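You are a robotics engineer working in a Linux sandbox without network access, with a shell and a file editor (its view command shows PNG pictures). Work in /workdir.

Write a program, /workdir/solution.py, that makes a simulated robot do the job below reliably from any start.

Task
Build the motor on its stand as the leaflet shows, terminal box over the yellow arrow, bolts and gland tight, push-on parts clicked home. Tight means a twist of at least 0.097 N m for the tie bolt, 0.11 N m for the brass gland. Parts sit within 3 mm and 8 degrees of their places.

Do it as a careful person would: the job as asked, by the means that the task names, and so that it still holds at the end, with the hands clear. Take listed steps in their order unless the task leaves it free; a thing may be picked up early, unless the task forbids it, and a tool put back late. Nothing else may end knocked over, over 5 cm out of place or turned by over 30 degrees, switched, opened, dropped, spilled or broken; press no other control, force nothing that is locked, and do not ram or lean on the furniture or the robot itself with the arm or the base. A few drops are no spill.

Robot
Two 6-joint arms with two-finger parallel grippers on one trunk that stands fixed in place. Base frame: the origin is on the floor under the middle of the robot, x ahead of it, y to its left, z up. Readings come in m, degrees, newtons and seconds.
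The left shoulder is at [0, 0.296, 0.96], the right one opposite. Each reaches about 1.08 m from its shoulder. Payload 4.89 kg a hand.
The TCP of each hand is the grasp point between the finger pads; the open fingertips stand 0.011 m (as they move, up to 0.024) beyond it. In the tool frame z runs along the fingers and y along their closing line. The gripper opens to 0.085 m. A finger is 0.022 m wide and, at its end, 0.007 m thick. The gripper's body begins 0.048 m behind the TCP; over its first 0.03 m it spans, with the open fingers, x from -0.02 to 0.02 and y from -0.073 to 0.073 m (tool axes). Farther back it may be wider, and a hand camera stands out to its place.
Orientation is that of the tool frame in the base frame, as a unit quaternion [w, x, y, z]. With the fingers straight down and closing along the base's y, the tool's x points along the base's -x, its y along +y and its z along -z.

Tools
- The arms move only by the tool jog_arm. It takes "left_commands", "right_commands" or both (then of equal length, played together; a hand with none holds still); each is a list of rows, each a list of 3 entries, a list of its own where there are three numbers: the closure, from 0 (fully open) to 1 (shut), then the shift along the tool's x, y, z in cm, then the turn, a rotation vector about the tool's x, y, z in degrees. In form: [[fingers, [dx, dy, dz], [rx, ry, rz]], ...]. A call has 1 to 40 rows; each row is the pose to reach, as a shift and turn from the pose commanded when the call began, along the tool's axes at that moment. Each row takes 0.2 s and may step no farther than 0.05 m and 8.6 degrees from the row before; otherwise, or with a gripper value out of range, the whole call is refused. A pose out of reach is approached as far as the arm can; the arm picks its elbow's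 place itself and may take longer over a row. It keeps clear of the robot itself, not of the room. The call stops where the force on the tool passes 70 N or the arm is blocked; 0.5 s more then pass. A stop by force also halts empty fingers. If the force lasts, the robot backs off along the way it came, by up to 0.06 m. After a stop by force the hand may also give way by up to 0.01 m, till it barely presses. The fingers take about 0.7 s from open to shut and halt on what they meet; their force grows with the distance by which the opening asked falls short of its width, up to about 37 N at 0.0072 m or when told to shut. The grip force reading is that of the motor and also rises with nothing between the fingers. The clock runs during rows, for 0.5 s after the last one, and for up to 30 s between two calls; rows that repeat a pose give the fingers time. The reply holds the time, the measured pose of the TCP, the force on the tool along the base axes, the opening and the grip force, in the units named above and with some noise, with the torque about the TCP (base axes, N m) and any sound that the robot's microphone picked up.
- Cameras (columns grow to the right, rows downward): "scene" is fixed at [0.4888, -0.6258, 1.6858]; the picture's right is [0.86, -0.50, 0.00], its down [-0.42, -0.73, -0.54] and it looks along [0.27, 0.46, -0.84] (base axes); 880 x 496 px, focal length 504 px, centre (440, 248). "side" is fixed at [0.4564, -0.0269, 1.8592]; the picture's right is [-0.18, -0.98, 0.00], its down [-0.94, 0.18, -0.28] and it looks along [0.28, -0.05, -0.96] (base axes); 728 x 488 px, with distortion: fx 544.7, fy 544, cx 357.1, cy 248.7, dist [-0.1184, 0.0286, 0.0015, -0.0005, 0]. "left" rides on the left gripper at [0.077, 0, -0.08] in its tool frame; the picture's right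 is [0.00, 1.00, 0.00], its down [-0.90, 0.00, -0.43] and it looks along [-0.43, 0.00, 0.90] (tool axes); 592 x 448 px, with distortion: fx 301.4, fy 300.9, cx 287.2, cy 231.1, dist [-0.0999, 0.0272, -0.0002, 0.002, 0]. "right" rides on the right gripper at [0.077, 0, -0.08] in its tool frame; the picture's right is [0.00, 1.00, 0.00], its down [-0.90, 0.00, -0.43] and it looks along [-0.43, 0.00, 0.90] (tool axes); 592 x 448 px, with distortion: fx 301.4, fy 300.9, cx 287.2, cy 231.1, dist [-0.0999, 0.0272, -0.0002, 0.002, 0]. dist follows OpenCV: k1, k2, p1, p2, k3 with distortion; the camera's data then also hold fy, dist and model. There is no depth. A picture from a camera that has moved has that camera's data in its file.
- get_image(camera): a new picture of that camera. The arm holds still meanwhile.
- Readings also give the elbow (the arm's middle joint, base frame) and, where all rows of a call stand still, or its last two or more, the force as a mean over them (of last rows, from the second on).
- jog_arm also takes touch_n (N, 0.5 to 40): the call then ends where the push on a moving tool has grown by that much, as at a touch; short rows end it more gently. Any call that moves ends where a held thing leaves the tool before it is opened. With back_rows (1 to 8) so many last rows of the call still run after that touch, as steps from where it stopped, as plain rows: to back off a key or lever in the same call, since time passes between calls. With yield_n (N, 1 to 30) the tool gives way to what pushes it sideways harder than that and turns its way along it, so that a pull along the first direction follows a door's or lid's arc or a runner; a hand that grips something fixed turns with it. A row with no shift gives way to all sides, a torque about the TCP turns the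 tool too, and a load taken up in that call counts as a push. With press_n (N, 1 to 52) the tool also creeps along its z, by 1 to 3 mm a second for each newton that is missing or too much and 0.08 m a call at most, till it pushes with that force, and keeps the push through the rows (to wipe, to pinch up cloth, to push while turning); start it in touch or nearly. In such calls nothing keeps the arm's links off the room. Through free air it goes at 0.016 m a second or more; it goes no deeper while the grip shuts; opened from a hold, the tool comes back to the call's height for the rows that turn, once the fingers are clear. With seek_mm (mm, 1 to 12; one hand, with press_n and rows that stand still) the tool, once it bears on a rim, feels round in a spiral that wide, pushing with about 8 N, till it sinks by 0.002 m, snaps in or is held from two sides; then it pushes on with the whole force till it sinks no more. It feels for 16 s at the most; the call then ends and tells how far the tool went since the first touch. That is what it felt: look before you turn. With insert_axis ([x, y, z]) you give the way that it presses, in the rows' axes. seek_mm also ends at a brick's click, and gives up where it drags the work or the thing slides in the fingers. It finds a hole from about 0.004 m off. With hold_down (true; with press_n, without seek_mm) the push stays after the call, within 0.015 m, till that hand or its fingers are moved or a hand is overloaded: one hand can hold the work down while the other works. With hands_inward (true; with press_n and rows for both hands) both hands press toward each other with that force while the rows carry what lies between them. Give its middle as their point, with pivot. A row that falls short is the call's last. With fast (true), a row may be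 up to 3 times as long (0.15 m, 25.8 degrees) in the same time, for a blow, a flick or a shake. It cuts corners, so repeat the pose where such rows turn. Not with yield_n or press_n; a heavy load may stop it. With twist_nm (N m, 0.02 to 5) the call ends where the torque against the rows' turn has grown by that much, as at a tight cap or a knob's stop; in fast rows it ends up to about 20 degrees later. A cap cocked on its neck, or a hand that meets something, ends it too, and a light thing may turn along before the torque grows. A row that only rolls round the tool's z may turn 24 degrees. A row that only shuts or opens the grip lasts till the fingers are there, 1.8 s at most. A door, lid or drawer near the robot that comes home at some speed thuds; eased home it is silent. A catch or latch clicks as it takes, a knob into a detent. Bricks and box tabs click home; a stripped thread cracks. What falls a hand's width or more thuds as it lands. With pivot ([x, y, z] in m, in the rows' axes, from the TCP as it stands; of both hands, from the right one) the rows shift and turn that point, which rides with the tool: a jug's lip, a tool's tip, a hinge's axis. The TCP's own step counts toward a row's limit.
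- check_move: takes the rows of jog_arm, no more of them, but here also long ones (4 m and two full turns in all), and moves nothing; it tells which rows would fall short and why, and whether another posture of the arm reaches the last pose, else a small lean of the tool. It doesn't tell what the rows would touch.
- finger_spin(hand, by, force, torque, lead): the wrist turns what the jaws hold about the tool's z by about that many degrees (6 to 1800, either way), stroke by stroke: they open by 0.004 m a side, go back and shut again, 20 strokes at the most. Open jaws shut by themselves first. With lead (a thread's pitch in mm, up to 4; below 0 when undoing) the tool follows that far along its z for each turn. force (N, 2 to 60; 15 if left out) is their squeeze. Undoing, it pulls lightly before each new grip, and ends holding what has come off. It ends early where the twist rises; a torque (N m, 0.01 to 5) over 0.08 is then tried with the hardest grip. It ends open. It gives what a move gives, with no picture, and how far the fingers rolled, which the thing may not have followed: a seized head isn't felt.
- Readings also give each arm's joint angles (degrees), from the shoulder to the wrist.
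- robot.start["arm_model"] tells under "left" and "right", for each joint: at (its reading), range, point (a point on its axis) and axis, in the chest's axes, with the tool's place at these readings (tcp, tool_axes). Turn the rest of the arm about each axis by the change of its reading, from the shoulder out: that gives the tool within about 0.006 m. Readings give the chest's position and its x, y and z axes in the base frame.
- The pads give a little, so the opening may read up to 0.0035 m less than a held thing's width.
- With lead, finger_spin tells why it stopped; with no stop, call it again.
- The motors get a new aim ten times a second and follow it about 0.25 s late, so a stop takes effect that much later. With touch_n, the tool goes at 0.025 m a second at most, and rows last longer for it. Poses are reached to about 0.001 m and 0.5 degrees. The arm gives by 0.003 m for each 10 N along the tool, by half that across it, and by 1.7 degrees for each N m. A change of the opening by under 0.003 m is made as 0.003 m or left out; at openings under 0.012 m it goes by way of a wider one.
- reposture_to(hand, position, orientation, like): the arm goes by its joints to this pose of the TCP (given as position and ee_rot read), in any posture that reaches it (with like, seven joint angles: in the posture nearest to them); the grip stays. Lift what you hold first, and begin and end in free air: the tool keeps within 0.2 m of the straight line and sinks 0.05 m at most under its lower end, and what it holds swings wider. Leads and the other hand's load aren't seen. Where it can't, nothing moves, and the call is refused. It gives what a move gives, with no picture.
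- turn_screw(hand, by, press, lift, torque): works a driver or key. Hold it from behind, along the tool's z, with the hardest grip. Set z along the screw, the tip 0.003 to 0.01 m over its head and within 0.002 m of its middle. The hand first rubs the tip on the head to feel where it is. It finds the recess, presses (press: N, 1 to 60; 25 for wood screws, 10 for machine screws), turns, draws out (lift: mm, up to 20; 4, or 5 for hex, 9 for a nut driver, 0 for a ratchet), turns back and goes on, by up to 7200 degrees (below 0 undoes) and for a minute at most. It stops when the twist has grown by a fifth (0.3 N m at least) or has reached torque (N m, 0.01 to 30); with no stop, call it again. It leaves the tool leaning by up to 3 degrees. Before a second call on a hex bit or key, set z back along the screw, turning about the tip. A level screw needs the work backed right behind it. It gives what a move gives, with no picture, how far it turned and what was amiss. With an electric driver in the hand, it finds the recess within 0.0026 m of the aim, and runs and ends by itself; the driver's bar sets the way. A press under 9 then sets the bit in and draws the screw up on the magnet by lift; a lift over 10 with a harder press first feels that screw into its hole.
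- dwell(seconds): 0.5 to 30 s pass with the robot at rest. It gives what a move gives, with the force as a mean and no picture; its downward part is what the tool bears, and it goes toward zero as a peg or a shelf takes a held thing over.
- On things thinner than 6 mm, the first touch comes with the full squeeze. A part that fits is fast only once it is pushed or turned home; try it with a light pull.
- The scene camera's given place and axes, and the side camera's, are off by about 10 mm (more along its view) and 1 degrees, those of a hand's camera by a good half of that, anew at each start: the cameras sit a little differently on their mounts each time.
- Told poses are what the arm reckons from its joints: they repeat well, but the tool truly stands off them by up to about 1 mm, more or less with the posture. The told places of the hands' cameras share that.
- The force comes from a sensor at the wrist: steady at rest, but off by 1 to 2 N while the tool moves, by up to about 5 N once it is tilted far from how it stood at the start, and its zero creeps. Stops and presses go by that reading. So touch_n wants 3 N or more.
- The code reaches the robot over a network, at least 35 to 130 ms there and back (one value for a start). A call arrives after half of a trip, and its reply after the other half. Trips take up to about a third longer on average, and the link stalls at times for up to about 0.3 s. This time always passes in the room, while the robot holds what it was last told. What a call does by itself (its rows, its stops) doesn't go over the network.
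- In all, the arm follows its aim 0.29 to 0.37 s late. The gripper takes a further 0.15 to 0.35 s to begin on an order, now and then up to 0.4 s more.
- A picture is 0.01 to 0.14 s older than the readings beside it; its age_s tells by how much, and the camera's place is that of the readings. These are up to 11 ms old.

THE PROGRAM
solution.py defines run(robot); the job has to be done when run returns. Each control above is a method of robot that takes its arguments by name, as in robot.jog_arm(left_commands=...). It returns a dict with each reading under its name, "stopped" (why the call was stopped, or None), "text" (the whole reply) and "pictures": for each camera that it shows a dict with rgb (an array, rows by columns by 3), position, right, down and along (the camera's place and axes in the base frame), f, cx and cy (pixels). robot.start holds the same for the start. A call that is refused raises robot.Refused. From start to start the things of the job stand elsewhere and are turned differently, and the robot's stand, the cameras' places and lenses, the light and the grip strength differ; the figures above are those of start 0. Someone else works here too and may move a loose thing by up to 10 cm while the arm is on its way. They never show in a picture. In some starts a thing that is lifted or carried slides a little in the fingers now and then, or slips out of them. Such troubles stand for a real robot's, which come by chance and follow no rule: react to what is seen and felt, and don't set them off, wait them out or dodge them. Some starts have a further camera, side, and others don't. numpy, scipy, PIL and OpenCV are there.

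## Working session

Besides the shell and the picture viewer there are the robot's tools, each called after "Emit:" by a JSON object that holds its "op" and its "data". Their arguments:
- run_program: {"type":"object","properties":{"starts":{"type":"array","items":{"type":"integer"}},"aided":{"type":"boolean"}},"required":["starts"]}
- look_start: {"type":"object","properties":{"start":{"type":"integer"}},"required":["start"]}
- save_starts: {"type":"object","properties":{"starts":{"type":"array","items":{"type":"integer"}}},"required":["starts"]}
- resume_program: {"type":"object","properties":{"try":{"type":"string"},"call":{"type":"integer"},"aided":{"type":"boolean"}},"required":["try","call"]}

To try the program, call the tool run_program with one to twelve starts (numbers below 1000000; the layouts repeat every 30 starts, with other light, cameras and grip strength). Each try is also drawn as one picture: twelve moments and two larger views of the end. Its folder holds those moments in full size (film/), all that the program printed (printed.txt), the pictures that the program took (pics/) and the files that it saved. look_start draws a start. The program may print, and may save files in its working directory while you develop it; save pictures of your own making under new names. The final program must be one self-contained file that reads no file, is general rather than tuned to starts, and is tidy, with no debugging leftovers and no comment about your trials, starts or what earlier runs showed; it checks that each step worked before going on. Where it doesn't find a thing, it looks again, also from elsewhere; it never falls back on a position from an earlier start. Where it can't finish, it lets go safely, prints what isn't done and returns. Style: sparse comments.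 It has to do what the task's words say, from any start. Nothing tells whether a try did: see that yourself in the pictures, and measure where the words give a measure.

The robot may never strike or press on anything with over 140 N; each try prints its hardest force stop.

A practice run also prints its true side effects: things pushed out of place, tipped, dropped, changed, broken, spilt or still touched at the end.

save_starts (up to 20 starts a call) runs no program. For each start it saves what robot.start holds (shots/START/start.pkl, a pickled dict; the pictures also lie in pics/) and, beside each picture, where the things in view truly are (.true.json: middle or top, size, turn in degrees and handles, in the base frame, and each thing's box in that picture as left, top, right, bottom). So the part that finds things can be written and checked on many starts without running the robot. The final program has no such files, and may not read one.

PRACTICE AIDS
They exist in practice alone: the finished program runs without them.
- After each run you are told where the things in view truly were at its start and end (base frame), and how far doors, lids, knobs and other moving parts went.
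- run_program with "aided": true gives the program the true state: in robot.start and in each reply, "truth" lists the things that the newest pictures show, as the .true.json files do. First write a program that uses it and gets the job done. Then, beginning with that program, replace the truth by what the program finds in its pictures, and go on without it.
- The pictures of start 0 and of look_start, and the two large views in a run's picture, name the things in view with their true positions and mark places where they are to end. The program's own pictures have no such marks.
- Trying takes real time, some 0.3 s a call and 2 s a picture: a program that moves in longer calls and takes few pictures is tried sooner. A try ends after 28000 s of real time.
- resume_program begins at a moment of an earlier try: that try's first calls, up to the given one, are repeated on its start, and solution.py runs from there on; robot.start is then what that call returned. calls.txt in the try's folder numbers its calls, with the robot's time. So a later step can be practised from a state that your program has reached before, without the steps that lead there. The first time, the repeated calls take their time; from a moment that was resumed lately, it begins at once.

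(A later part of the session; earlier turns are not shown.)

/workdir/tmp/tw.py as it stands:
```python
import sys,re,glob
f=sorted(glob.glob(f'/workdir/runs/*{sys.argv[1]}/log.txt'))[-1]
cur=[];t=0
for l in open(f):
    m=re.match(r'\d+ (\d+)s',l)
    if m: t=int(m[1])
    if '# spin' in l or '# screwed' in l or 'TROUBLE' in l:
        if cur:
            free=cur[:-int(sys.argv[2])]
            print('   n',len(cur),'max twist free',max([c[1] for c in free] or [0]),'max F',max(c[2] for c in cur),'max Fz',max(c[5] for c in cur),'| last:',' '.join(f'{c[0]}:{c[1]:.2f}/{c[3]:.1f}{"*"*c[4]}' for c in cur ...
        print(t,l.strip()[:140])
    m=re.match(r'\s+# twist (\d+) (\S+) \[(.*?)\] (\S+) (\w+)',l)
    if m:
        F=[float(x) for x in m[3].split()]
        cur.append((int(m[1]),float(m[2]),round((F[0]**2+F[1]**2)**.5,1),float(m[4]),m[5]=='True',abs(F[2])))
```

Emit:
{"op": "run_program", "data": {"starts": [1082,1086,1087,1095,1099,1104]}}

```text
start 1082: the program ran to its end; ended at 3891 s after 1991 calls; force stops 0; side effects: none; picture: runs/044_start1082/film.png
truly, at the start (base frame, m): motor flange middle [0.814, 0.276, 0.735], turned -21.0 degrees; stator frame middle [1.004, 0.255, 0.765], turned 80.0 degrees; rear shield middle [0.721, 0.441, 0.738], turned -104.0 degrees; small rotor middle [0.778, 0.056, 0.813], turned -155.0 degrees; sealed bearing middle [0.727, -0.095, 0.752], turned -91.0 degrees; sealed bearing middle [0.726, -0.155, 0.752], turned -91.0 degrees; preload washer middle [0.726, -0.215, 0.749], turned -91.0 degrees; shaft seal middle [0.725, -0.27, 0.751], turned -91.0 degrees; motor capacitor middle [0.704, 0.04, 0.753], turned -129.0 degrees; terminal block middle [0.729, -0.314, 0.752], turned -92.0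 degrees; tie bolt middle [0.911, -0.177, 0.784], turned -91.0 degrees; tie bolt middle [0.911, -0.225, 0.784], turned -91.0 degrees; tie bolt middle [0.91, -0.273, 0.784], turned -91.0 degrees; tie bolt middle [0.91, -0.321, 0.784], turned -91.0 degrees; brass gland middle [0.844, -0.079, 0.745], turned 179.0 degrees; terminal box lid middle [0.699, -0.428, 0.736], turned 152.0 degrees
truly, at the end (base frame, m): motor flange middle [0.87, 0.05, 0.77], turned -1.0 degrees; stator frame middle [0.848, 0.069, 0.808], turned -91.0 degrees; rear shield middle [0.87, 0.05, 0.856], turned 179.0 degrees; small rotor middle [0.87, 0.05, 0.825], turned -157.0 degrees; sealed bearing middle [0.87, 0.05, 0.778], turned -78.0 degrees; sealed bearing middle [0.87, 0.05, 0.853], turned -29.0 degrees; preload washer middle [0.871, 0.05, 0.86], turned -59.0 degrees; shaft seal middle [0.87, 0.05, 0.873], turned -77.0 degrees; motor capacitor middle [0.871, 0.124, 0.804], turned 155.0 degrees; terminal block middle [0.789, 0.05, 0.811], turned -91.0 degrees; tie bolt middle [0.905, 0.014, 0.819], turned -135.0 degrees; tie bolt middle [0.835, 0.086, 0.819], turned -121.0 degrees; tie bolt middle [0.906, 0.085, 0.819], turned -135.0 degrees; tie bolt middle [0.834, 0.015, 0.819], turned -134.0 degrees; brass gland middle [0.789, 0.009, 0.828], turned 149.0 degrees; terminal box lid middle [0.789, 0.051, 0.823], turned 89.0 degrees
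The motor is built.

start 1086: the program ran to its end; ended at 4068 s after 1997 calls; force stops 0; side effects: none; picture: runs/044_start1086/film.png
truly, at the start (base frame, m): motor flange middle [0.758, 0.344, 0.735], turned -66.0 degrees; stator frame middle [0.944, 0.306, 0.765], turned 169.0 degrees; rear shield middle [0.752, 0.527, 0.738], turned -42.0 degrees; small rotor middle [0.754, 0.005, 0.747], turned 93.0 degrees; sealed bearing middle [0.673, -0.068, 0.752], turned -88.0 degrees; sealed bearing middle [0.675, -0.128, 0.752], turned -88.0 degrees; preload washer middle [0.676, -0.188, 0.749], turned -88.0 degrees; shaft seal middle [0.678, -0.243, 0.751], turned -88.0 degrees; motor capacitor middle [0.937, -0.299, 0.74], turned 87.0 degrees; terminal block middle [0.783, 0.224, 0.742], turned 69.0 degrees; tie bolt middle [0.86, -0.142, 0.784], turned -88.0 degrees; tie bolt middle [0.862, -0.19, 0.784], turned -88.0 degrees; tie bolt middle [0.863, -0.238, 0.784], turned -88.0 degrees; tie bolt middle [0.865, -0.286, 0.784], turned -88.0 degrees; brass gland middle [0.932, -0.33, 0.735], turned 76.0 degrees; terminal box lid middle [0.701, 0.162, 0.736], turned 41.0 degrees
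truly, at the end (base frame, m): motor flange middle [0.82, 0.1, 0.77], turned -91.0 degrees; stator frame middle [0.798, 0.119, 0.808], turned -91.0 degrees; rear shield middle [0.82, 0.1, 0.856], turned -91.0 degrees; small rotor middle [0.82, 0.1, 0.825], turned -116.0 degrees; sealed bearing middle [0.82, 0.1, 0.778], turned -151.0 degrees; sealed bearing middle [0.82, 0.1, 0.853], turned -72.0 degrees; preload washer middle [0.82, 0.099, 0.86], turned -62.0 degrees; shaft seal middle [0.82, 0.1, 0.873], turned -60.0 degrees; motor capacitor middle [0.821, 0.174, 0.804], turned 55.0 degrees; terminal block middle [0.739, 0.101, 0.811], turned 89.0 degrees; tie bolt middle [0.855, 0.064, 0.819], turned -136.0 degrees; tie bolt middle [0.785, 0.136, 0.819], turned 180.0 degrees; tie bolt middle [0.856, 0.135, 0.819], turned -74.0 degrees; tie bolt middle [0.784, 0.065, 0.819], turned -134.0 degrees; brass gland middle [0.739, 0.059, 0.828], turned 90.0 degrees; terminal box lid middle [0.739, 0.101, 0.823], turned 90.0 degrees
Trouble: the flange slipped out of the fingers.
Trouble: the fingers did not close on the bearing.
Trouble: the bearing slipped out of the fingers.
Trouble: the gland is not in its place.
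Trouble: the lid slipped out of the fingers.
The motor is built.

start 1087: the program ran to its end; ended at 3507 s after 1796 calls; force stops 0; side effects: none; picture: runs/044_start1087/film.png
truly, at the start (base frame, m): motor flange middle [0.681, 0.113, 0.735], turned -148.0 degrees; stator frame middle [0.924, 0.282, 0.765], turned 162.0 degrees; rear shield middle [0.703, 0.309, 0.738], turned -22.0 degrees; small rotor middle [0.968, -0.038, 0.813], turned 9.0 degrees; sealed bearing middle [0.669, -0.044, 0.752], turned -88.0 degrees; sealed bearing middle [0.671, -0.104, 0.752], turned -88.0 degrees; preload washer middle [0.674, -0.164, 0.749], turned -88.0 degrees; shaft seal middle [0.676, -0.219, 0.751], turned -88.0 degrees; motor capacitor middle [0.721, -0.178, 0.763], turned 162.0 degrees; terminal block middle [0.629, -0.379, 0.742], turned 156.0 degrees; tie bolt middle [0.857, -0.117, 0.784], turned -88.0 degrees; tie bolt middle [0.859, -0.165, 0.784], turned -88.0 degrees; tie bolt middle [0.861, -0.213, 0.784], turned -88.0 degrees; tie bolt middle [0.863, -0.261, 0.784], turned -88.0 degrees; brass gland middle [0.927, -0.114, 0.735], turned 172.0 degrees; terminal box lid middle [0.797, -0.406, 0.736], turned 128.0 degrees
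truly, at the end (base frame, m): motor flange middle [0.82, 0.1, 0.77], turned 180.0 degrees; stator frame middle [0.798, 0.119, 0.808], turned -90.0 degrees; rear shield middle [0.821, 0.099, 0.856], turned 0.0 degrees; small rotor middle [0.82, 0.099, 0.825], turned 25.0 degrees; sealed bearing middle [0.82, 0.1, 0.778], turned -75.0 degrees; sealed bearing middle [0.82, 0.1, 0.853], turned -71.0 degrees; preload washer middle [0.82, 0.1, 0.86], turned -71.0 degrees; shaft seal middle [0.82, 0.099, 0.873], turned -59.0 degrees; motor capacitor middle [0.82, 0.174, 0.804], turned 102.0 degrees; terminal block middle [0.739, 0.1, 0.811], turned 90.0 degrees; tie bolt middle [0.855, 0.064, 0.819], turned -150.0 degrees; tie bolt middle [0.785, 0.135, 0.819], turned 176.0 degrees; tie bolt middle [0.856, 0.135, 0.819], turned -133.0 degrees; tie bolt middle [0.785, 0.065, 0.819], turned -72.0 degrees; brass gland middle [0.739, 0.058, 0.828], turned 149.0 degrees; terminal box lid middle [0.739, 0.1, 0.823], turned 90.0 degrees
The motor is built.

start 1095: the program ran to its end; ended at 3821 s after 1908 calls; force stops 0; side effects: none; picture: runs/044_start1095/film.png
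truly, at the start (base frame, m): motor flange middle [0.731, 0.142, 0.735], turned 163.0 degrees; stator frame middle [0.916, 0.289, 0.765], turned 8.0 degrees; rear shield middle [0.753, 0.292, 0.738], turned -8.0 degrees; small rotor middle [0.823, -0.236, 0.757], turned 126.0 degrees; sealed bearing middle [0.735, -0.06, 0.752], turned -90.0 degrees; sealed bearing middle [0.735, -0.12, 0.752], turned -90.0 degrees; preload washer middle [0.735, -0.18, 0.749], turned -90.0 degrees; shaft seal middle [0.735, -0.235, 0.751], turned -90.0 degrees; motor capacitor middle [0.862, 0.004, 0.753], turned 122.0 degrees; terminal block middle [0.666, -0.213, 0.742], turned 100.0 degrees; tie bolt middle [0.92, -0.14, 0.784], turned -90.0 degrees; tie bolt middle [0.92, -0.188, 0.784], turned -90.0 degrees; tie bolt middle [0.92, -0.236, 0.784], turned -90.0 degrees; tie bolt middle [0.92, -0.284, 0.784], turned -90.0 degrees; brass gland middle [0.996, -0.256, 0.735], turned -32.0 degrees; terminal box lid middle [1.044, -0.063, 0.736], turned 4.0 degrees
truly, at the end (base frame, m): motor flange middle [0.87, 0.1, 0.77], turned 180.0 degrees; stator frame middle [0.848, 0.119, 0.808], turned -90.0 degrees; rear shield middle [0.87, 0.1, 0.856], turned 0.0 degrees; small rotor middle [0.87, 0.1, 0.825], turned -153.0 degrees; sealed bearing middle [0.87, 0.1, 0.778], turned -75.0 degrees; sealed bearing middle [0.87, 0.1, 0.853], turned -98.0 degrees; preload washer middle [0.87, 0.1, 0.86], turned -83.0 degrees; shaft seal middle [0.87, 0.1, 0.873], turned -72.0 degrees; motor capacitor middle [0.87, 0.174, 0.804], turned -28.0 degrees; terminal block middle [0.789, 0.1, 0.811], turned 90.0 degrees; tie bolt middle [0.905, 0.065, 0.819], turned -129.0 degrees; tie bolt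 middle [0.835, 0.136, 0.819], turned -118.0 degrees; tie bolt middle [0.906, 0.135, 0.819], turned -127.0 degrees; tie bolt middle [0.834, 0.065, 0.819], turned -67.0 degrees; brass gland middle [0.789, 0.058, 0.828], turned 150.0 degrees; terminal box lid middle [0.789, 0.1, 0.823], turned 90.0 degrees
The motor is built.

start 1099: the program ran to its end; ended at 3921 s after 1917 calls; force stops 0; side effects: none; picture: runs/044_start1099/film.png
truly, at the start (base frame, m): motor flange middle [0.725, 0.383, 0.735], turned -37.0 degrees; stator frame middle [0.944, 0.279, 0.765], turned 36.0 degrees; rear shield middle [0.756, 0.583, 0.738], turned 27.0 degrees; small rotor middle [0.69, 0.168, 0.813], turned 147.0 degrees; sealed bearing middle [0.725, 0.002, 0.752], turned -93.0 degrees; sealed bearing middle [0.722, -0.058, 0.752], turned -93.0 degrees; preload washer middle [0.719, -0.118, 0.749], turned -93.0 degrees; shaft seal middle [0.716, -0.172, 0.751], turned -93.0 degrees; motor capacitor middle [0.981, -0.295, 0.753], turned -137.0 degrees; terminal block middle [0.761, 0.163, 0.736], turned 114.0 degrees; tie bolt middle [0.906, -0.087, 0.784], turned -93.0 degrees; tie bolt middle [0.903, -0.135, 0.784], turned -93.0 degrees; tie bolt middle [0.901, -0.183, 0.784], turned -93.0 degrees; tie bolt middle [0.899, -0.23, 0.784], turned -93.0 degrees; brass gland middle [0.766, 0.08, 0.735], turned 111.0 degrees; terminal box lid middle [0.978, -0.127, 0.736], turned -103.0 degrees
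truly, at the end (base frame, m): motor flange middle [0.87, 0.15, 0.77], turned -91.0 degrees; stator frame middle [0.848, 0.169, 0.808], turned -91.0 degrees; rear shield middle [0.87, 0.15, 0.856], turned -1.0 degrees; small rotor middle [0.87, 0.15, 0.825], turned 148.0 degrees; sealed bearing middle [0.87, 0.15, 0.778], turned -91.0 degrees; sealed bearing middle [0.87, 0.15, 0.853], turned -77.0 degrees; preload washer middle [0.87, 0.15, 0.86], turned -149.0 degrees; shaft seal middle [0.87, 0.15, 0.873], turned -72.0 degrees; motor capacitor middle [0.87, 0.224, 0.804], turned 177.0 degrees; terminal block middle [0.789, 0.15, 0.811], turned -91.0 degrees; tie bolt middle [0.905, 0.114, 0.819], turned -131.0 degrees; tie bolt middle [0.835, 0.185, 0.819], turned -59.0 degrees; tie bolt middle [0.906, 0.185, 0.819], turned 171.0 degrees; tie bolt middle [0.834, 0.115, 0.819], turned -128.0 degrees; brass gland middle [0.789, 0.108, 0.828], turned 149.0 degrees; terminal box lid middle [0.789, 0.15, 0.823], turned -90.0 degrees
The motor is built.

start 1104: the program ran to its end; ended at 4075 s after 1981 calls; force stops 0; side effects: none; picture: runs/044_start1104/film.png
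truly, at the start (base frame, m): motor flange middle [0.752, 0.218, 0.735], turned 161.0 degrees; stator frame middle [0.935, 0.318, 0.765], turned 93.0 degrees; rear shield middle [0.762, 0.441, 0.738], turned 123.0 degrees; small rotor middle [0.831, -0.216, 0.757], turned -168.0 degrees; sealed bearing middle [0.735, -0.06, 0.752], turned -90.0 degrees; sealed bearing middle [0.735, -0.12, 0.752], turned -90.0 degrees; preload washer middle [0.735, -0.18, 0.749], turned -90.0 degrees; shaft seal middle [0.735, -0.235, 0.751], turned -90.0 degrees; motor capacitor middle [1.026, -0.075, 0.753], turned -54.0 degrees; terminal block middle [0.984, -0.069, 0.736], turned -84.0 degrees; tie bolt middle [0.92, -0.14, 0.784], turned -90.0 degrees; tie bolt middle [0.92, -0.188, 0.784], turned -90.0 degrees; tie bolt middle [0.92, -0.236, 0.784], turned -90.0 degrees; tie bolt middle [0.92, -0.284, 0.784], turned -90.0 degrees; brass gland middle [0.668, -0.05, 0.735], turned -95.0 degrees; terminal box lid middle [0.74, 0.034, 0.736], turned 36.0 degrees
truly, at the end (base frame, m): motor flange middle [0.87, 0.1, 0.77], turned 180.0 degrees; stator frame middle [0.848, 0.119, 0.808], turned -91.0 degrees; rear shield middle [0.87, 0.1, 0.856], turned 89.0 degrees; small rotor middle [0.87, 0.1, 0.825], turned 178.0 degrees; sealed bearing middle [0.87, 0.1, 0.778], turned -76.0 degrees; sealed bearing middle [0.87, 0.1, 0.853], turned -75.0 degrees; preload washer middle [0.87, 0.099, 0.86], turned -72.0 degrees; shaft seal middle [0.871, 0.1, 0.873], turned -95.0 degrees; motor capacitor middle [0.871, 0.174, 0.804], turned -115.0 degrees; terminal block middle [0.789, 0.101, 0.811], turned -91.0 degrees; tie bolt middle [0.905, 0.064, 0.819], turned -74.0 degrees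; tie bolt middle [0.835, 0.135, 0.819], turned -117.0 degrees; tie bolt middle [0.906, 0.135, 0.819], turned -67.0 degrees; tie bolt middle [0.835, 0.065, 0.819], turned -127.0 degrees; brass gland middle [0.789, 0.059, 0.828], turned 149.0 degrees; terminal box lid middle [0.789, 0.101, 0.823], turned 89.0 degrees
The motor is built.
```

```bash
cd /workdir; for s in 1082 1086 1087 1095 1099 1104; do echo == $s; grep -ci crack runs/044_start$s/log.txt; tail -1 runs/044_start$s/log.txt; python tmp/tw.py 044_start$s 7 | cut -c1-220; done
```

```text
== 1082
0
   # cpu 208 real 3475 rss 386
648 # spin first bolt left 40.73 lean 10.0 roll -18.11 stroke 60
   n 90 max twist free 0.12 max F 4.1 max Fz 3.4 | last: 10:0.07/14.7 10:-0.03/14.5 10:-0.07/13.1 10:0.18/13.1 10:0.28/13.6* 10:-0.11/13.6 10:0.32/13.6*
1246 # screwed 2 -0.5 45.0
1308 # spin second bolt left -2.58 lean 0.0 roll -29.28 stroke 120
   n 84 max twist free 0.04 max F 5.0 max Fz 4.1 | last: 10:0.04/12.9 10:0.12/12.9 10:0.12/13.1 10:0.17/13.1 10:0.25/13.1* 10:-0.08/13.6 10:0.25/13.1*
1745 # screwed 2 -0.67 44.43
1811 # spin third bolt left 41.02 lean 7.0 roll -59.79 stroke 60
   n 95 max twist free 0.08 max F 6.6 max Fz 3.4 | last: 10:0.04/12.9 10:0.00/12.9 10:0.04/12.9 10:0.10/12.9 10:0.16/13.1 10:0.29/13.1* 10:0.26/14.0*
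2407 # screwed 2 -0.6 45.0
2466 # spin fourth bolt left -1.89 lean 0.0 roll -123.86 stroke 120
   n 88 max twist free 0.04 max F 6.0 max Fz 1.3 | last: 10:0.01/12.9 10:0.04/12.9 10:0.12/13.1 10:0.21/13.1 10:0.26/13.6* 10:0.23/14.0 10:0.17/14.7*
2908 # screwed 2 -0.67 44.53
3145 # spin gland right 5.43 lean 0.0 roll -83.68 stroke 60
   n 44 max twist free 0.03 max F 5.1 max Fz 2.7 | last: 10:0.01/20.0 10:0.01/20.0 10:0.11/20.0 10:0.19/20.0 10:0.67/20.5* 10:-0.10/20.7 10:0.66/20.5*
3466 # screwed 2 -0.0 86.96
== 1086
0
   # cpu 360 real 3662 rss 541
158 # TROUBLE the flange slipped out of the fingers
255 # TROUBLE the fingers did not close on the bearing
322 # TROUBLE the bearing slipped out of the fingers
872 # spin first bolt left -2.32 lean 0.0 roll -30.13 stroke 120
   n 120 max twist free 0.08 max F 4.9 max Fz 3.9 | last: 10:0.14/13.2 10:0.21/13.2 10:0.22/13.9* 10:0.02/14.9 10:-0.08/13.9 10:0.05/12.9 10:0.23/13.9*
1342 # screwed 2 -1.98 43.25
1405 # spin second bolt left -2.61 lean 0.0 roll -26.5 stroke 120
   n 84 max twist free 0.03 max F 4.2 max Fz 2.6 | last: 10:0.06/12.9 10:0.08/12.9 10:0.12/13.2 10:0.16/13.2 10:0.29/13.5* 10:-0.14/13.5 10:0.25/13.5*
1822 # screwed 2 -0.74 42.96
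1884 # spin third bolt left -2.35 lean 0.0 roll -115.48 stroke 120
   n 96 max twist free 0.04 max F 3.9 max Fz 4.2 | last: 10:0.01/12.9 10:0.02/12.9 10:0.08/13.2 10:0.15/13.2 10:0.25/13.5* 10:0.19/13.9 10:0.14/14.9*
2329 # screwed 2 -1.04 43.35
2391 # spin fourth bolt right -2.36 lean 0.0 roll -80.02 stroke 120
   n 96 max twist free 0.05 max F 4.2 max Fz 4.4 | last: 10:0.00/12.9 10:-0.01/12.9 10:0.09/13.2 10:0.13/13.2 10:0.26/13.5* 10:0.23/13.9 10:0.16/14.9*
2827 # screwed 2 -0.91 42.86
3276 # TROUBLE the gland is not in its place
3388 # spin gland right 3.47 lean 0.0 roll -79.04 stroke 120
   n 40 max twist free 0.04 max F 4.6 max Fz 1.9 | last: 30:-0.02/20.1 30:-0.02/20.1 30:0.10/20.1 10:0.20/20.1 10:0.63/20.5* 10:-0.10/20.5 10:0.59/20.5*
3632 # screwed 2 -0.5 85.76
3665 # TROUBLE the lid slipped out of the fingers
== 1087
0
   # cpu 204 real 3239 rss 391
549 # spin first bolt left -2.31 lean 0.0 roll -30.18 stroke 120
   n 114 max twist free 0.13 max F 5.0 max Fz 3.7 | last: 10:0.20/13.2 10:0.26/13.5* 10:0.16/14.7 10:0.10/14.7 10:-0.01/14.5 10:-0.13/13.5 10:0.25/13.5*
1018 # screwed 2 -1.69 44.03
1083 # spin second bolt left -2.61 lean 0.0 roll -26.57 stroke 120
   n 102 max twist free 0.07 max F 5.0 max Fz 3.3 | last: 10:0.14/13.2 10:0.18/13.2 10:0.23/13.5 10:0.28/14.0* 10:-0.07/14.0 10:0.14/13.2 10:0.23/14.0*
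1536 # screwed 2 -1.29 43.56
1594 # spin third bolt left -2.35 lean 0.0 roll -115.54 stroke 120
   n 104 max twist free 0.04 max F 4.0 max Fz 2.5 | last: 10:0.02/12.7 10:0.05/12.7 10:0.11/13.2 10:0.19/13.2 10:0.27/13.5* 10:0.23/14.0 10:0.18/14.7*
2046 # screwed 2 -1.45 44.03
2109 # spin fourth bolt right -2.37 lean 0.0 roll -80.12 stroke 120
   n 111 max twist free 0.05 max F 5.0 max Fz 3.5 | last: 10:-0.05/12.7 10:0.00/12.7 10:0.01/12.7 10:0.12/13.2 10:0.13/13.2 10:0.23/13.5* 10:0.19/14.5*
2567 # screwed 2 -1.61 43.46
2787 # spin gland right 5.37 lean 0.0 roll -79.16 stroke 60
   n 44 max twist free 0.05 max F 4.5 max Fz 0.7 | last: 10:0.01/20.0 10:0.03/20.0 10:0.09/20.0 10:0.22/20.0 10:0.62/20.5* 10:-0.09/20.8 10:0.62/20.5*
3105 # screwed 2 -0.0 86.36
== 1095
0
   # cpu 232 real 3359 rss 388
684 # spin first bolt left 36.41 lean 7.0 roll -14.78 stroke 60
   n 110 max twist free 0.06 max F 6.1 max Fz 2.5 | last: 10:-0.05/14.1 10:0.05/13.3 10:0.09/13.3 10:0.13/13.7 10:0.15/14.1* 10:0.10/13.3 10:0.14/14.1*
1313 # screwed 2 -1.22 45.3
1380 # spin second bolt left -2.59 lean 0.0 roll -25.85 stroke 120
   n 93 max twist free 0.03 max F 3.9 max Fz 3.4 | last: 10:0.05/13.3 10:0.10/13.3 10:0.18/13.3 10:0.19/14.1* 10:0.00/13.3 10:0.21/13.7 10:0.15/14.4*
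1813 # screwed 2 -0.88 44.36
1880 # spin third bolt left -1.15 lean 0.0 roll -114.93 stroke 120
   n 100 max twist free 0.2 max F 6.0 max Fz 4.3 | last: 10:0.18/14.1* 10:0.14/14.8 10:0.10/14.8 10:0.03/14.8 10:-0.05/14.1 10:-0.03/13.3 10:0.18/14.1*
2352 # screwed 2 -1.09 45.2
2417 # spin fourth bolt left -2.25 lean 0.0 roll -120.61 stroke 120
   n 92 max twist free 0.13 max F 4.6 max Fz 3.2 | last: 10:0.15/14.1* 10:0.15/14.8 10:0.09/14.8 10:0.06/14.8 10:-0.03/14.1 10:0.07/12.9 10:0.18/14.1*
2870 # screwed 2 -0.67 44.64
3102 # spin gland left 7.79 lean 0.0 roll -16.88 stroke 120
   n 44 max twist free 0.19 max F 4.1 max Fz 3.6 | last: 10:0.00/21.7 10:0.18/20.1 10:0.45/21.7* 10:0.10/22.4 10:0.00/21.7 10:0.18/20.1 10:0.43/21.7*
3359 # screwed 2 -0.5 86.86
== 1099
0
   # cpu 304 real 3487 rss 423
714 # spin first bolt left 32.93 lean 4.0 roll -11.57 stroke 60
   n 114 max twist free 0.06 max F 4.4 max Fz 2.9 | last: 10:-0.05/13.6 10:0.09/13.2 10:0.15/13.2 10:0.20/13.6 10:0.18/14.0* 10:0.06/13.2 10:0.22/14.0*
1343 # screwed 2 -1.46 44.9
1411 # spin second bolt left -2.57 lean 0.0 roll -22.36 stroke 120
   n 86 max twist free 0.08 max F 4.5 max Fz 3.1 | last: 10:0.11/13.2 10:0.19/13.2 10:0.20/13.6 10:0.17/14.4* 10:-0.07/13.2 10:0.19/13.6 10:0.17/14.4*
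1854 # screwed 2 -0.67 43.76
1917 # spin third bolt left -1.93 lean 0.0 roll -111.81 stroke 120
   n 87 max twist free 0.04 max F 6.1 max Fz 3.2 | last: 10:0.02/12.8 10:0.03/12.8 10:0.05/12.8 10:0.08/13.2 10:0.17/13.2 10:0.19/13.6* 10:0.15/14.4*
2364 # screwed 2 -0.67 44.24
2420 # spin fourth bolt left -2.36 lean 0.0 roll -117.27 stroke 120
   n 93 max twist free 0.19 max F 4.5 max Fz 3.3 | last: 10:0.15/14.8 10:0.12/14.8 10:0.06/14.8 10:-0.01/14.4 10:0.01/13.2 10:0.23/13.6 10:0.17/14.4*
2890 # screwed 2 -0.67 43.86
3193 # spin gland left 1.64 lean 0.0 roll -43.4 stroke 60
   n 42 max twist free 0.04 max F 5.7 max Fz 1.1 | last: 10:0.03/20.0 10:0.04/20.0 10:0.10/20.0 10:0.15/20.0 10:0.22/20.0 10:0.44/21.2* 10:0.46/21.2*
3513 # screwed 2 -0.0 86.66
== 1104
0
   # cpu 310 real 3644 rss 403
683 # spin first bolt left 36.39 lean 7.0 roll -14.84 stroke 60
   n 104 max twist free 0.1 max F 4.6 max Fz 4.5 | last: 10:0.12/13.2 10:0.17/13.2 10:0.18/13.5 10:0.16/14.5* 10:-0.02/13.2 10:0.23/13.5 10:0.20/14.5*
1307 # screwed 2 -0.98 44.9
1374 # spin second bolt left -2.59 lean 0.0 roll -25.82 stroke 120
   n 101 max twist free 0.06 max F 5.2 max Fz 2.8 | last: 10:0.06/13.2 10:0.11/13.2 10:0.22/13.2 10:0.24/14.0* 10:-0.01/13.2 10:0.22/13.5 10:0.18/14.5*
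1842 # screwed 2 -1.36 43.96
1910 # spin third bolt left -1.07 lean 0.0 roll -114.99 stroke 120
   n 93 max twist free 0.18 max F 5.9 max Fz 2.5 | last: 10:0.16/14.7 10:0.10/14.7 10:0.05/14.7 10:-0.04/14.5 10:-0.01/13.2 10:0.18/13.5 10:0.16/14.5*
2375 # screwed 2 -0.82 44.9
2434 # spin fourth bolt left -2.26 lean 0.0 roll -120.58 stroke 120
   n 100 max twist free 0.18 max F 4.6 max Fz 3.7 | last: 10:0.21/14.0* 10:0.14/14.7 10:0.08/14.7 10:0.07/14.7 10:-0.04/14.0 10:0.02/13.2 10:0.18/14.0*
2909 # screwed 2 -1.01 44.52
3292 # spin gland right 5.6 lean 0.0 roll -80.47 stroke 60
   n 44 max twist free 0.06 max F 5.8 max Fz 2.4 | last: 10:0.03/20.0 10:0.06/20.0 10:0.13/20.0 10:0.20/20.0 10:0.47/20.5* 10:-0.03/20.8 10:0.50/20.5*
3629 # screwed 2 -0.0 86.76
```

View /workdir/runs/044_start1086/film.png

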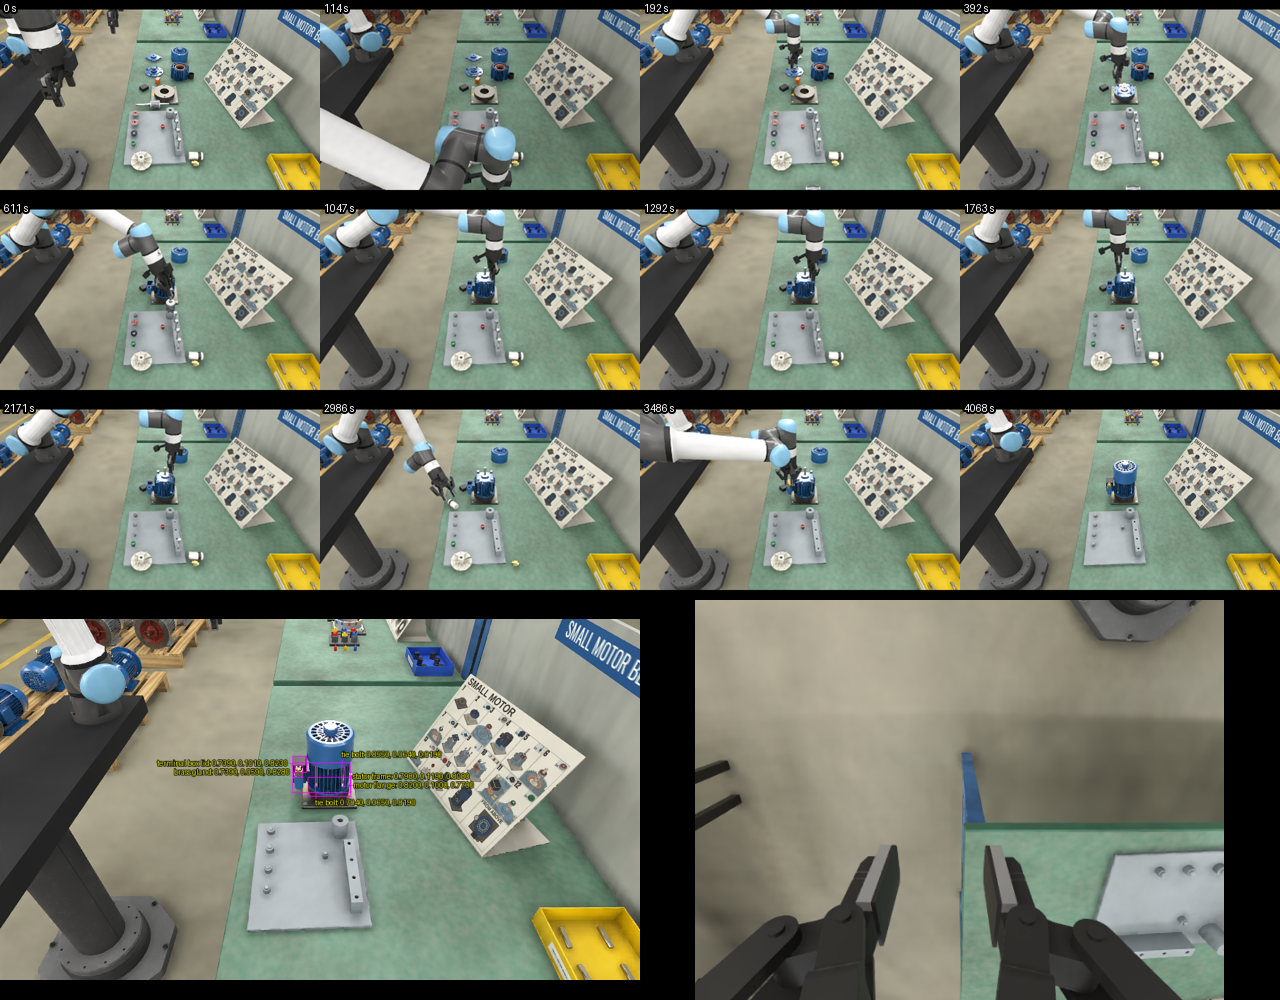

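```bash
cd /workdir && cat src/10_solids.py src/20_parts.py src/35_calib.py
```

```text
# ---------------------------------------------------------------- solids (given in mm)

SKIN = 0.4 * MM
# Brightness, red and blue as logarithms against the bench top's colour, then how much each of them varies.
PAINTS = {
    'bench': (-0.05, 0, 0, 0.25, 0.05, 0.05), 'grey': (0.15, 0.16, 0.16, 0.22, 0.04, 0.04),
    'iron': (-0.1, 0.23, 0.09, 0.3, 0.04, 0.04), 'steel': (0, 0.13, 0.13, 0.5, 0.07, 0.07),
    'white': (0.5, 0.19, 0.11, 0.17, 0.045, 0.05), 'dark': (-0.65, 0.17, 0.16, 0.25, 0.05, 0.06),
    'blue': (-0.2, -0.1, 0.42, 0.5, 0.22, 0.13), 'green': (-0.05, -0.38, -0.22, 0.3, 0.1, 0.07),
    'red': (0, 0.8, 0.02, 0.3, 0.2, 0.1), 'orange': (0.1, 0.6, -0.33, 0.3, 0.15, 0.14),
    'brass': (0.25, 0.24, -0.22, 0.35, 0.07, 0.13),
}
PAINT_NAMES = list(PAINTS)


def segment(a, b):
    """Points and tangents along a straight edge, each standing for about 2 mm of it."""
    a, b = np.array(a, float), np.array(b, float)
    count = max(1, round(norm(b - a) / 2))
    points = a + (np.arange(count)[:, None] + 0.5) / count * (b - a)
    return np.hstack([points * MM, np.tile(unit(b - a), (count, 1))])


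def outline(corners, z):
    return np.vstack([segment((*a, z), (*b, z)) for a, b in zip(corners, np.roll(corners, -1, 0))])


def circle(radius, z, at=(0, 0)):
    a = np.linspace(0, 2 * np.pi, max(12, round(np.pi * radius)), endpoint=False)
    c, s = np.cos(a), np.sin(a)
    return np.c_[(at[0] + radius * c) * MM, (at[1] + radius * s) * MM, 0 * a + z * MM, -s, c, 0 * a]


def rectangle(x0, x1, y0, y1):
    return np.array([(x0, y0), (x1, y0), (x1, y1), (x0, y1)], float)


def hexagon(flats, at=(0, 0)):
    return np.array([polar(flats / np.sqrt(3), 60 * k) for k in range(6)]) + at


def turned(corners, degrees):
    return np.asarray(corners, float) @ turn(Z, degrees)[:2, :2].T


def slab(start, step, low, high):
    step = np.where(np.abs(step) < 1e-9, 1e-9, step)
    a, b = (low - start) / step, (high - start) / step
    return np.maximum(np.minimum(a, b), 0), np.minimum(np.maximum(a, b), 1)


def corner_distance(side, end):
    return np.hypot(np.maximum(side, 0), np.maximum(end, 0)) + np.minimum(np.maximum(side, end), 0)


class Round:
    """A cylinder or tube along z. Of its edges, 't' is the top, 'b' the bottom, 'i' the bore, 's' the sides."""

    def __init__(self, radius, z0, z1, bore=0, at=(0, 0), edges='tbis', paint='steel'):
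        self.radius, self.z0, self.z1, self.bore = radius * MM, z0 * MM, z1 * MM, bore * MM
        self.at, self.paint = np.array(at) * MM, paint
        rims = (('t', radius, z1), ('b', radius, z0), ('i', bore, z1))
        self.lines = [circle(r, z, at) for key, r, z in rims if key in edges and r]
        self.side = segment((0, 0, z0), (0, 0, z1)) if 's' in edges else None
        self.hull = np.array([(*(polar(radius, a) + at), z) for a in range(0, 360, 15) for z in (z0, z1)]) * MM

    def contours(self, eye):
        towards = eye[:2] - self.at
        if self.side is None or norm(towards) < 1.05 * self.radius:
            return []
        half = np.degrees(np.arccos(self.radius / norm(towards)))
        return [self.side + np.r_[self.at + polar(self.radius, heading(towards) + sign * half), 0, 0, 0, 0]
                for sign in (-1, 1)]

    def distance(self, points):
        rho = np.hypot(points[..., 0] - self.at[0], points[..., 1] - self.at[1])
        side = np.maximum(rho - self.radius, self.bore - rho) if self.bore else rho - self.radius
        return corner_distance(side, np.maximum(self.z0 - points[..., 2], points[..., 2] - self.z1))

    def hides(self, eye, points):
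        step, start = points - eye, eye[:2] - self.at
        a = step[:, 0] ** 2 + step[:, 1] ** 2 + 1e-12
        middle = -(step[:, :2] @ start) / a

        def half(radius):
            return np.sqrt(np.maximum(middle ** 2 - (start @ start - radius ** 2) / a, 0))

        enter, leave = slab(eye[2], step[:, 2], self.z0 + SKIN, self.z1 - SKIN)
        outer = half(self.radius - SKIN)
        enter, leave = np.maximum(enter, middle - outer), np.minimum(leave, middle + outer)
        if not self.bore:
            return enter < leave
        inner = half(self.bore + SKIN)
        return (enter < leave) & ((enter < middle - inner) | (leave > middle + inner))

    def surface(self, spacing):
        """Points with outward normals."""
        rows = []
        heights = np.linspace(self.z0, self.z1, int((self.z1 - self.z0) / spacing) + 2)
        radii = np.linspace(self.bore, self.radius, int((self.radius - self.bore) / spacing) + 2)
        rings = [(self.radius, z, 1, 0) for z in heights]
        rings += [(r, z, 0, up) for r in (radii[1:] + radii[:-1]) / 2 for z, up in ((self.z0, -1), (self.z1, 1))]
        for r, z, out, up in rings:
            a = np.linspace(0, 2 * np.pi, max(6, int(2 * np.pi * r / spacing)), endpoint=False)
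            c, s = np.cos(a), np.sin(a)
            rows.append(np.c_[self.at[0] + r * c, self.at[1] + r * s, 0 * a + z, out * c, out * s, 0 * a + up])
        return np.vstack(rows)


class Prism:
    """A convex outline (anticlockwise) raised along z; edges as for Round."""

    def __init__(self, corners, z0, z1, edges='tbs', paint='steel'):
        corners = np.array(corners, float)
        self.corners, self.z0, self.z1, self.paint = corners * MM, z0 * MM, z1 * MM, paint
        along = unit(np.roll(corners, -1, 0) - corners)
        self.normals = np.c_[along[:, 1], -along[:, 0]]
        self.offsets = (self.normals * self.corners).sum(1)
        self.hull = np.array([(*corner, z) for corner in corners for z in (z0, z1)]) * MM
        self.lines = [outline(corners, z) for key, z in (('t', z1), ('b', z0)) if key in edges]
        if 's' in edges:
            self.lines += [segment((*c, z0), (*c, z1)) for c in corners]

    def contours(self, eye):
        return []

    def distance(self, points):
        side = (points[..., :2] @ self.normals.T - self.offsets).max(-1)
        return corner_distance(side, np.maximum(self.z0 - points[..., 2], points[..., 2] - self.z1))

    def hides(self, eye, points):
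        step = points - eye
        enter, leave = slab(eye[2], step[:, 2], self.z0 + SKIN, self.z1 - SKIN)
        a, b = slab(self.normals @ eye[:2], step[:, :2] @ self.normals.T, -10.0, self.offsets - SKIN)
        return np.maximum(enter, a.max(1)) < np.minimum(leave, b.min(1))

    def surface(self, spacing):
        rows = []
        heights = np.linspace(self.z0, self.z1, int((self.z1 - self.z0) / spacing) + 2)
        for a, b, normal in zip(self.corners, np.roll(self.corners, -1, 0), self.normals):
            line = np.linspace(a, b, int(norm(b - a) / spacing) + 1, endpoint=False)
            rows += [np.c_[line, np.tile((z, *normal, 0), (len(line), 1))] for z in heights]
        low, high = self.corners.min(0), self.corners.max(0)
        grid = np.meshgrid(*(np.linspace(a, b, int((b - a) / spacing) + 3)[1:-1] for a, b in zip(low, high)))
        grid = np.dstack(grid).reshape(-1, 2)
        grid = grid[(grid @ self.normals.T < self.offsets).all(1)]
        rows += [np.c_[grid, np.tile((z, 0, 0, up), (len(grid), 1))] for z, up in ((self.z0, -1), (self.z1, 1))]
        return np.vstack(rows)


class Shape:
    """Solids and further visible lines of one rigid thing."""

    def __init__(self, solids, lines=(), spacing=4 * MM):
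        self.solids = solids
        self.lines = [line for solid in solids for line in solid.lines] + list(lines)
        skins = [solid.surface(spacing) for solid in solids]
        paints = np.concatenate([[PAINT_NAMES.index(solid.paint)] * len(skin) for solid, skin in zip(solids, skins)])
        skin = np.vstack(skins)
        outside = self.distance(skin[:, :3] + 0.5 * MM * skin[:, 3:]) > -0.1 * MM
        self.points, self.normals, self.paints = skin[outside, :3], skin[outside, 3:], paints[outside]
        self.middle = (self.points.min(0) + self.points.max(0)) / 2
        self.reach = norm(self.points - self.middle).max()

    def dense(self):
        return np.vstack([solid.surface(1.3 * MM)[:, :3] for solid in self.solids])

    def distance(self, points):
        return np.min([solid.distance(points) for solid in self.solids], 0)

    def hides(self, eye, points):
        return np.any([solid.hides(eye, points) for solid in self.solids], 0)

    def edges(self, eye):
        return self.lines + [line for solid in self.solids for line in solid.contours(eye)]


# ---------------------------------------------------------------- the parts, each upright with its foot at z = 0

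QUARTERS = (0, 90, 180, 270)
EARS = [polar(50, 45 + a) for a in QUARTERS]
BOX, BOSS, CUP = (0, -80), (40, -80), (-74, 0)
RACK = [(91, 34.5 - 48 * k) for k in range(4)]
PEGS = {'bearing': (-94, 112), 'second bearing': (-94, 52), 'washer': (-94, -8), 'seal': (-94, -63), 'collar': (35, 30)}
HOLDER = (75.5, 104.2)


def stator_shape():
    fins = [a + b for a in QUARTERS for b in (-28, -17, -5.6, 5.6, 17, 28)]
    comb = [(38, -21), (47.5, -25.5), (53.5, -6), (53.5, 6), (47.5, 25.5), (38, 21)]
    rim = np.vstack([circle(43, 80), circle(39.6, 80)])
    rim = rim[np.abs(wrapped(np.degrees(np.arctan2(rim[:, 1], rim[:, 0])) - 45, 90)) > 6]
    lines = [rim, np.vstack([segment((*polar(44, a), 77), (*polar(53.5, a), 77)) for a in fins])]
    lines += [circle(32.5, 76), outline(rectangle(-16.5, 16.5, -12, 12) + BOX, 48)]
    solids = [Round(43, 0, 80, 39.6, edges='', paint='blue'), Round(39.6, 10, 66, 23, edges='', paint='dark'),
              Round(33, 66, 76, 26, edges='', paint='orange'),
              Prism(rectangle(-22, 22, -18, 18) + BOX, 0, 43, paint='blue'),
              Prism(rectangle(-18.5, 18.5, -14.5, 14.5) + BOX, 43, 48, edges='t', paint='blue'),
              Prism(rectangle(-12, 12, -63, -53), 0, 36, edges='', paint='blue'),
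              Round(11.5, 0, 49, 8.3, BOSS, paint='blue'), Round(17.3, 2, 33.5, 15.5, CUP, paint='dark')]
    solids += [Prism(turned(comb, a), 3, 77, edges='', paint='blue') for a in QUARTERS]
    return Shape(solids, lines)


def shield_shape():
    ear = [(38, -14), (58, -6), (58, 6), (38, 14)]
    edge = [(43, -13), (58, -6), (58, 6), (43, 13)] + [polar(45, a) for a in (30, 45, 60)]
    solids = [Round(45, 0, 12, edges='', paint='blue'), Round(21, 12, 25.5, 6.5, edges='tis', paint='blue')]
    solids += [Prism(turned(ear, 45 + a), 0, 12, edges='', paint='blue') for a in QUARTERS]
    lines = [outline(np.vstack([turned(edge, 45 + a) for a in QUARTERS]), 12)]
    return Shape(solids, lines + [circle(3.5, 12, at) for at in EARS])


def fan_shape():
    blades = [Prism(turned(rectangle(12, 41, -0.7, 0.7), 40 * k), 2, 14, edges='', paint='white') for k in range(9)]
    hub = Round(12, 2, 27, 5.8, edges='tis', paint='white')
    return Shape([Round(42, 0, 2, edges='t', paint='white'), hub, *blades])


def ring_shape(radius, height, bore, paint):
    return Shape([Round(radius, 0, height, bore, paint=paint)], (), 2.5 * MM)


SHAPES = {
    'stand': Shape(
        [Prism(rectangle(-74.5, 74.5, -74.5, 74.5), 0, 10, edges='t', paint='iron'),
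         Prism([(0, -74), (12, -60.5), (-12, -60.5)], 9.5, 10.2, edges='t', paint='brass'),
         Round(58, 10, 35, 25, edges='tis', paint='iron')]
        + [Round(3.2, 35, 42, at=(x, 0), edges='s') for x in (-50, 50)]
        + [Round(5, 10, 14, at=(x, y), edges='t') for x in (-65, 65) for y in (-65, 65)], (), 8 * MM),
    'tray': Shape(
        [Prism(rectangle(-128, 120, -150, 147), 0, 10, edges='t', paint='grey'), Round(20, 10, 55, 6.4, HOLDER),
         Prism(rectangle(79, 103, -128, 48), 10, 50)]
        + [Round(6, 10, 22, at=at, edges='') for at in PEGS.values()],
        [circle(4.2, 50, at) for at in RACK], 8 * MM),
    'flange': Shape(
        [Round(60, 0, 8, edges='t', paint='blue'), Round(21, 8, 20, 16.5, edges='tis', paint='blue'),
         Round(39.5, 8, 12, 36.5, edges='ti', paint='blue')]
        + [Round(5.1, 8, 16.6, 3, at, edges='tis', paint='blue') for at in EARS],
        [circle(4, 8, polar(50, a)) for a in QUARTERS] + [circle(8, 12.6)]
        + [segment(*(np.r_[end, 12] for end in turned([(39.5, y), (45.5, y)], 45 + a)))
           for a in QUARTERS for y in (-2, 2)]),
    'bearing': Shape([Round(16, 0, 10, 13.5), Round(13.5, 0, 10, 8.3, edges='i', paint='red'),
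                      Round(8.3, 0, 10, 5.9, edges='i')], (), 2.5 * MM),
    'stator': stator_shape(),
    'rotor': Shape([Round(4.2, 0, 20, edges='bs'), Round(5.5, 20, 48, edges='s'), Round(20.8, 48, 96.5, edges='tb'),
                    Round(21.7, 53, 91.6), Round(7.9, 96.5, 109.5, edges='ts'), Round(5.5, 109.5, 173.6, edges='s'),
                    Round(4.6, 173.6, 175, edges='t')]),
    'washer': ring_shape(15, 4, 6, 'dark'),
    'shield': shield_shape(),
    'bolt': Shape([Round(2.6, 0, 85, edges='bs'), Prism(hexagon(12.8), 85, 99)], (), 3 * MM),
    'capacitor': Shape([Round(15, 0, 36, edges='tbs', paint='white'), Round(15, 36, 48, edges='ts', paint='dark'),
                        Round(15, 48, 56, edges='ts', paint='white')]),
    'block': Shape(
        [Prism(rectangle(-16, 16, -11, 11), 0, 34, paint='orange')]
        + [Round(2.5, 33.5, 34.3, at=(x, y), edges='t', paint='brass') for x in (-10, 0, 10) for y in (-5, 5)],
        (), 3 * MM),
    'gland': Shape([Round(7.4, 0, 7.7, edges='bs', paint='brass'), Prism(hexagon(19.8), 7.7, 21, paint='brass'),
                    Round(9, 21, 27.1, edges='ts', paint='brass'), Round(6, 27, 30.2, edges='t', paint='brass'),
                    Round(4, 29.5, 30.3, edges='t', paint='dark')], (), 2.5 * MM),
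    'lid': Shape([Prism(rectangle(-22, 22, -18, 18), 0, 22, paint='dark')],
                 [outline(rectangle(-19, 19, -15, 15), 0)], 3 * MM),
    'seal': ring_shape(11, 8, 6, 'green'),
    'fan': fan_shape(),
    'collar': ring_shape(9.3, 8, 5.8, 'red'),
    'cowl': Shape([Round(61, 0, 66, edges='tbs', paint='blue'), Round(56, 66, 71.5, edges='t', paint='blue'),
                   Round(16.6, 71.5, 87, edges='ts', paint='blue')],
                  [circle(r, 71.5) for r in (32, 34.5, 48.7)], 6 * MM),
}

# The turn about its axis after which a thing is the same again (0: round), and the ways in which it may lie.
UP, OVER, SIDE, END = np.eye(3), turn(X, 180), turn(X, 90), turn(Y, 90)
PERIODS = {'stand': 360, 'tray': 360, 'stator': 360, 'flange': 90, 'shield': 90, 'block': 180, 'lid': 180,
           'gland': 60, 'bolt': 60}
RESTS = {'rotor': (UP, SIDE), 'bolt': (turn(X, 87.4),), 'capacitor': (UP, SIDE, OVER), 'gland': (UP, SIDE),
         'block': (UP, SIDE, END, OVER), 'lid': (UP, SIDE, END), 'seal': (UP, SIDE), 'collar': (UP, SIDE)}
RINGS = ('bearing', 'washer', 'seal', 'collar')
LEVEL = ('stand', 'tray', 'stator', 'flange', 'shield', 'cowl')
# The solid by which each kind is best spotted.
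CORES = {kind: shape.solids[{'stator': 2, 'bearing': 1, 'rotor': 2, 'gland': 1, 'bolt': 1}.get(kind, 0)]
         for kind, shape in SHAPES.items()}
CORES['capacitor'] = Round(15, 0, 56, paint='white')


# ---------------------------------------------------------------- where a hand's camera truly sits

def matched_rays(views):
    """Pairs of rays to the same spot: both views' numbers and both rays."""
    sift, features, pairs = cv2.SIFT_create(contrastThreshold=0.012, enable_precise_upscale=True), [], []
    for view in views:
        keys, words = sift.detectAndCompute(cv2.cvtColor(view.rgb, cv2.COLOR_RGB2GRAY), None)
        pixels = np.array([key.pt for key in keys])
        features.append((pixels, view.directions(pixels), np.sqrt(words / words.sum(1, keepdims=True))))
    for (i, a), (j, b) in itertools.combinations(enumerate(features), 2):
        for best, second in cv2.BFMatcher().knnMatch(a[2], b[2], k=2):
            if best.distance < 0.8 * second.distance and norm(a[0][best.queryIdx] - b[0][best.trainIdx]) > 4:
                pairs.append((i, j, a[1][best.queryIdx], b[1][best.trainIdx]))
    return [np.array(column) for column in zip(*pairs)]


def finger_edges(opening):
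    """Points and tangents on the clear edges of both fingertips, in the tool's frame."""
    y, z = opening / MM / 2, tip_depth(opening) / MM
    ends = [((11, 1.43, -36), (11, 1.43, -6)), ((11, 6.6, -36), (11, 6.6, -6)), ((11, 2, -37.5), (11, 7, -37.5)),
            ((-11, 0.1, -34), (-11, 0.1, -5)), ((-7, 0.1, 0), (7, 0.1, 0)), ((10, 1, -2.15), (10, 7, -2.15))]
    edges = np.vstack([segment(np.add(a, (0, y, z)), np.add(b, (0, y, z))) for a, b in ends])
    return np.vstack([edges, edges * (1, -1, 1, 1, -1, 1)])


def calibrate(hand, views):
    """Sets hand.mount so that matched rays meet and the fingers lie where the pictures show them."""
    i, j, a, b = matched_rays(views)
    tools, edges = np.array([view.tool for view in views]), finger_edges(views[0].opening)
    spread = np.repeat([6 * MM, 0.012], 3)

    def place(step):
        hand.mount = MOUNT @ nudged(np.eye(4), step, np.zeros(3))

    def ray_gaps(step, keep):
        place(step)
        one, two = (tools @ hand.mount)[i[keep]], (tools @ hand.mount)[j[keep]]
        base = one[:, :3, 3] - two[:, :3, 3]
        ray, other = np.einsum('nij,nj->ni', one[:, :3, :3], a[keep]), np.einsum('nij,nj->ni', two[:, :3, :3], b[keep])
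        slopes = [np.einsum('nij,ni->nj', camera[:, :3, :2], np.cross(base, r))
                  for camera, r in ((one, other), (two, ray))]
        return views[0].focal[0] * (ray * np.cross(base, other)).sum(1) / norm(np.hstack(slopes))

    def fingers(step, along=0.0):
        place(step)
        return views[0].project(carry(views[0].tool, edges[:, :3] + along * edges[:, 3:]))

    def finger_strength(step, span):
        offsets, pixels = np.arange(-span, span + 0.1, 0.5), fingers(step)
        normals = unit((fingers(step, 1e-4) - pixels)[:, ::-1] * (1, -1))
        return pixels, normals, offsets, np.median([view.edge_strength(pixels, normals, offsets) for view in views], 0)

    def solve(gaps, step, scale):
        return least_squares(lambda s: np.r_[gaps(s), 0.3 * s / spread], step,
                             loss='cauchy', f_scale=scale, x_scale=MM).x

    step = np.zeros(6)
    for gate, scale in ((15, 3), (5, 1), (2, 0.4)):
        keep = np.abs(ray_gaps(step, slice(None))) < gate
        step = solve(lambda s: ray_gaps(s, keep), step, scale)
    for reach, span in ((12, 60), (4, 20), (1, 6)):
        pixels, normals, _, strength = finger_strength(step, span)
        rows = np.array([((fingers(step + 1e-4 * axis) - pixels) * normals).sum(1) / 1e-4 for axis in np.eye(6)]).T
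        step += best_step(rows, strength, np.ones(len(rows)), np.repeat([reach * MM, 0], 3), np.random.default_rng(0))
    for _ in range(2):
        pixels, normals, offsets, strength = finger_strength(step, 3)
        errors, height = edge_peaks(strength, offsets)
        trust = 2 * height / (height + 6)
        step = solve(lambda s: np.r_[ray_gaps(s, keep), trust * (((fingers(s) - pixels) * normals).sum(1) - errors)],
                     step, 0.4)
    place(step)
```

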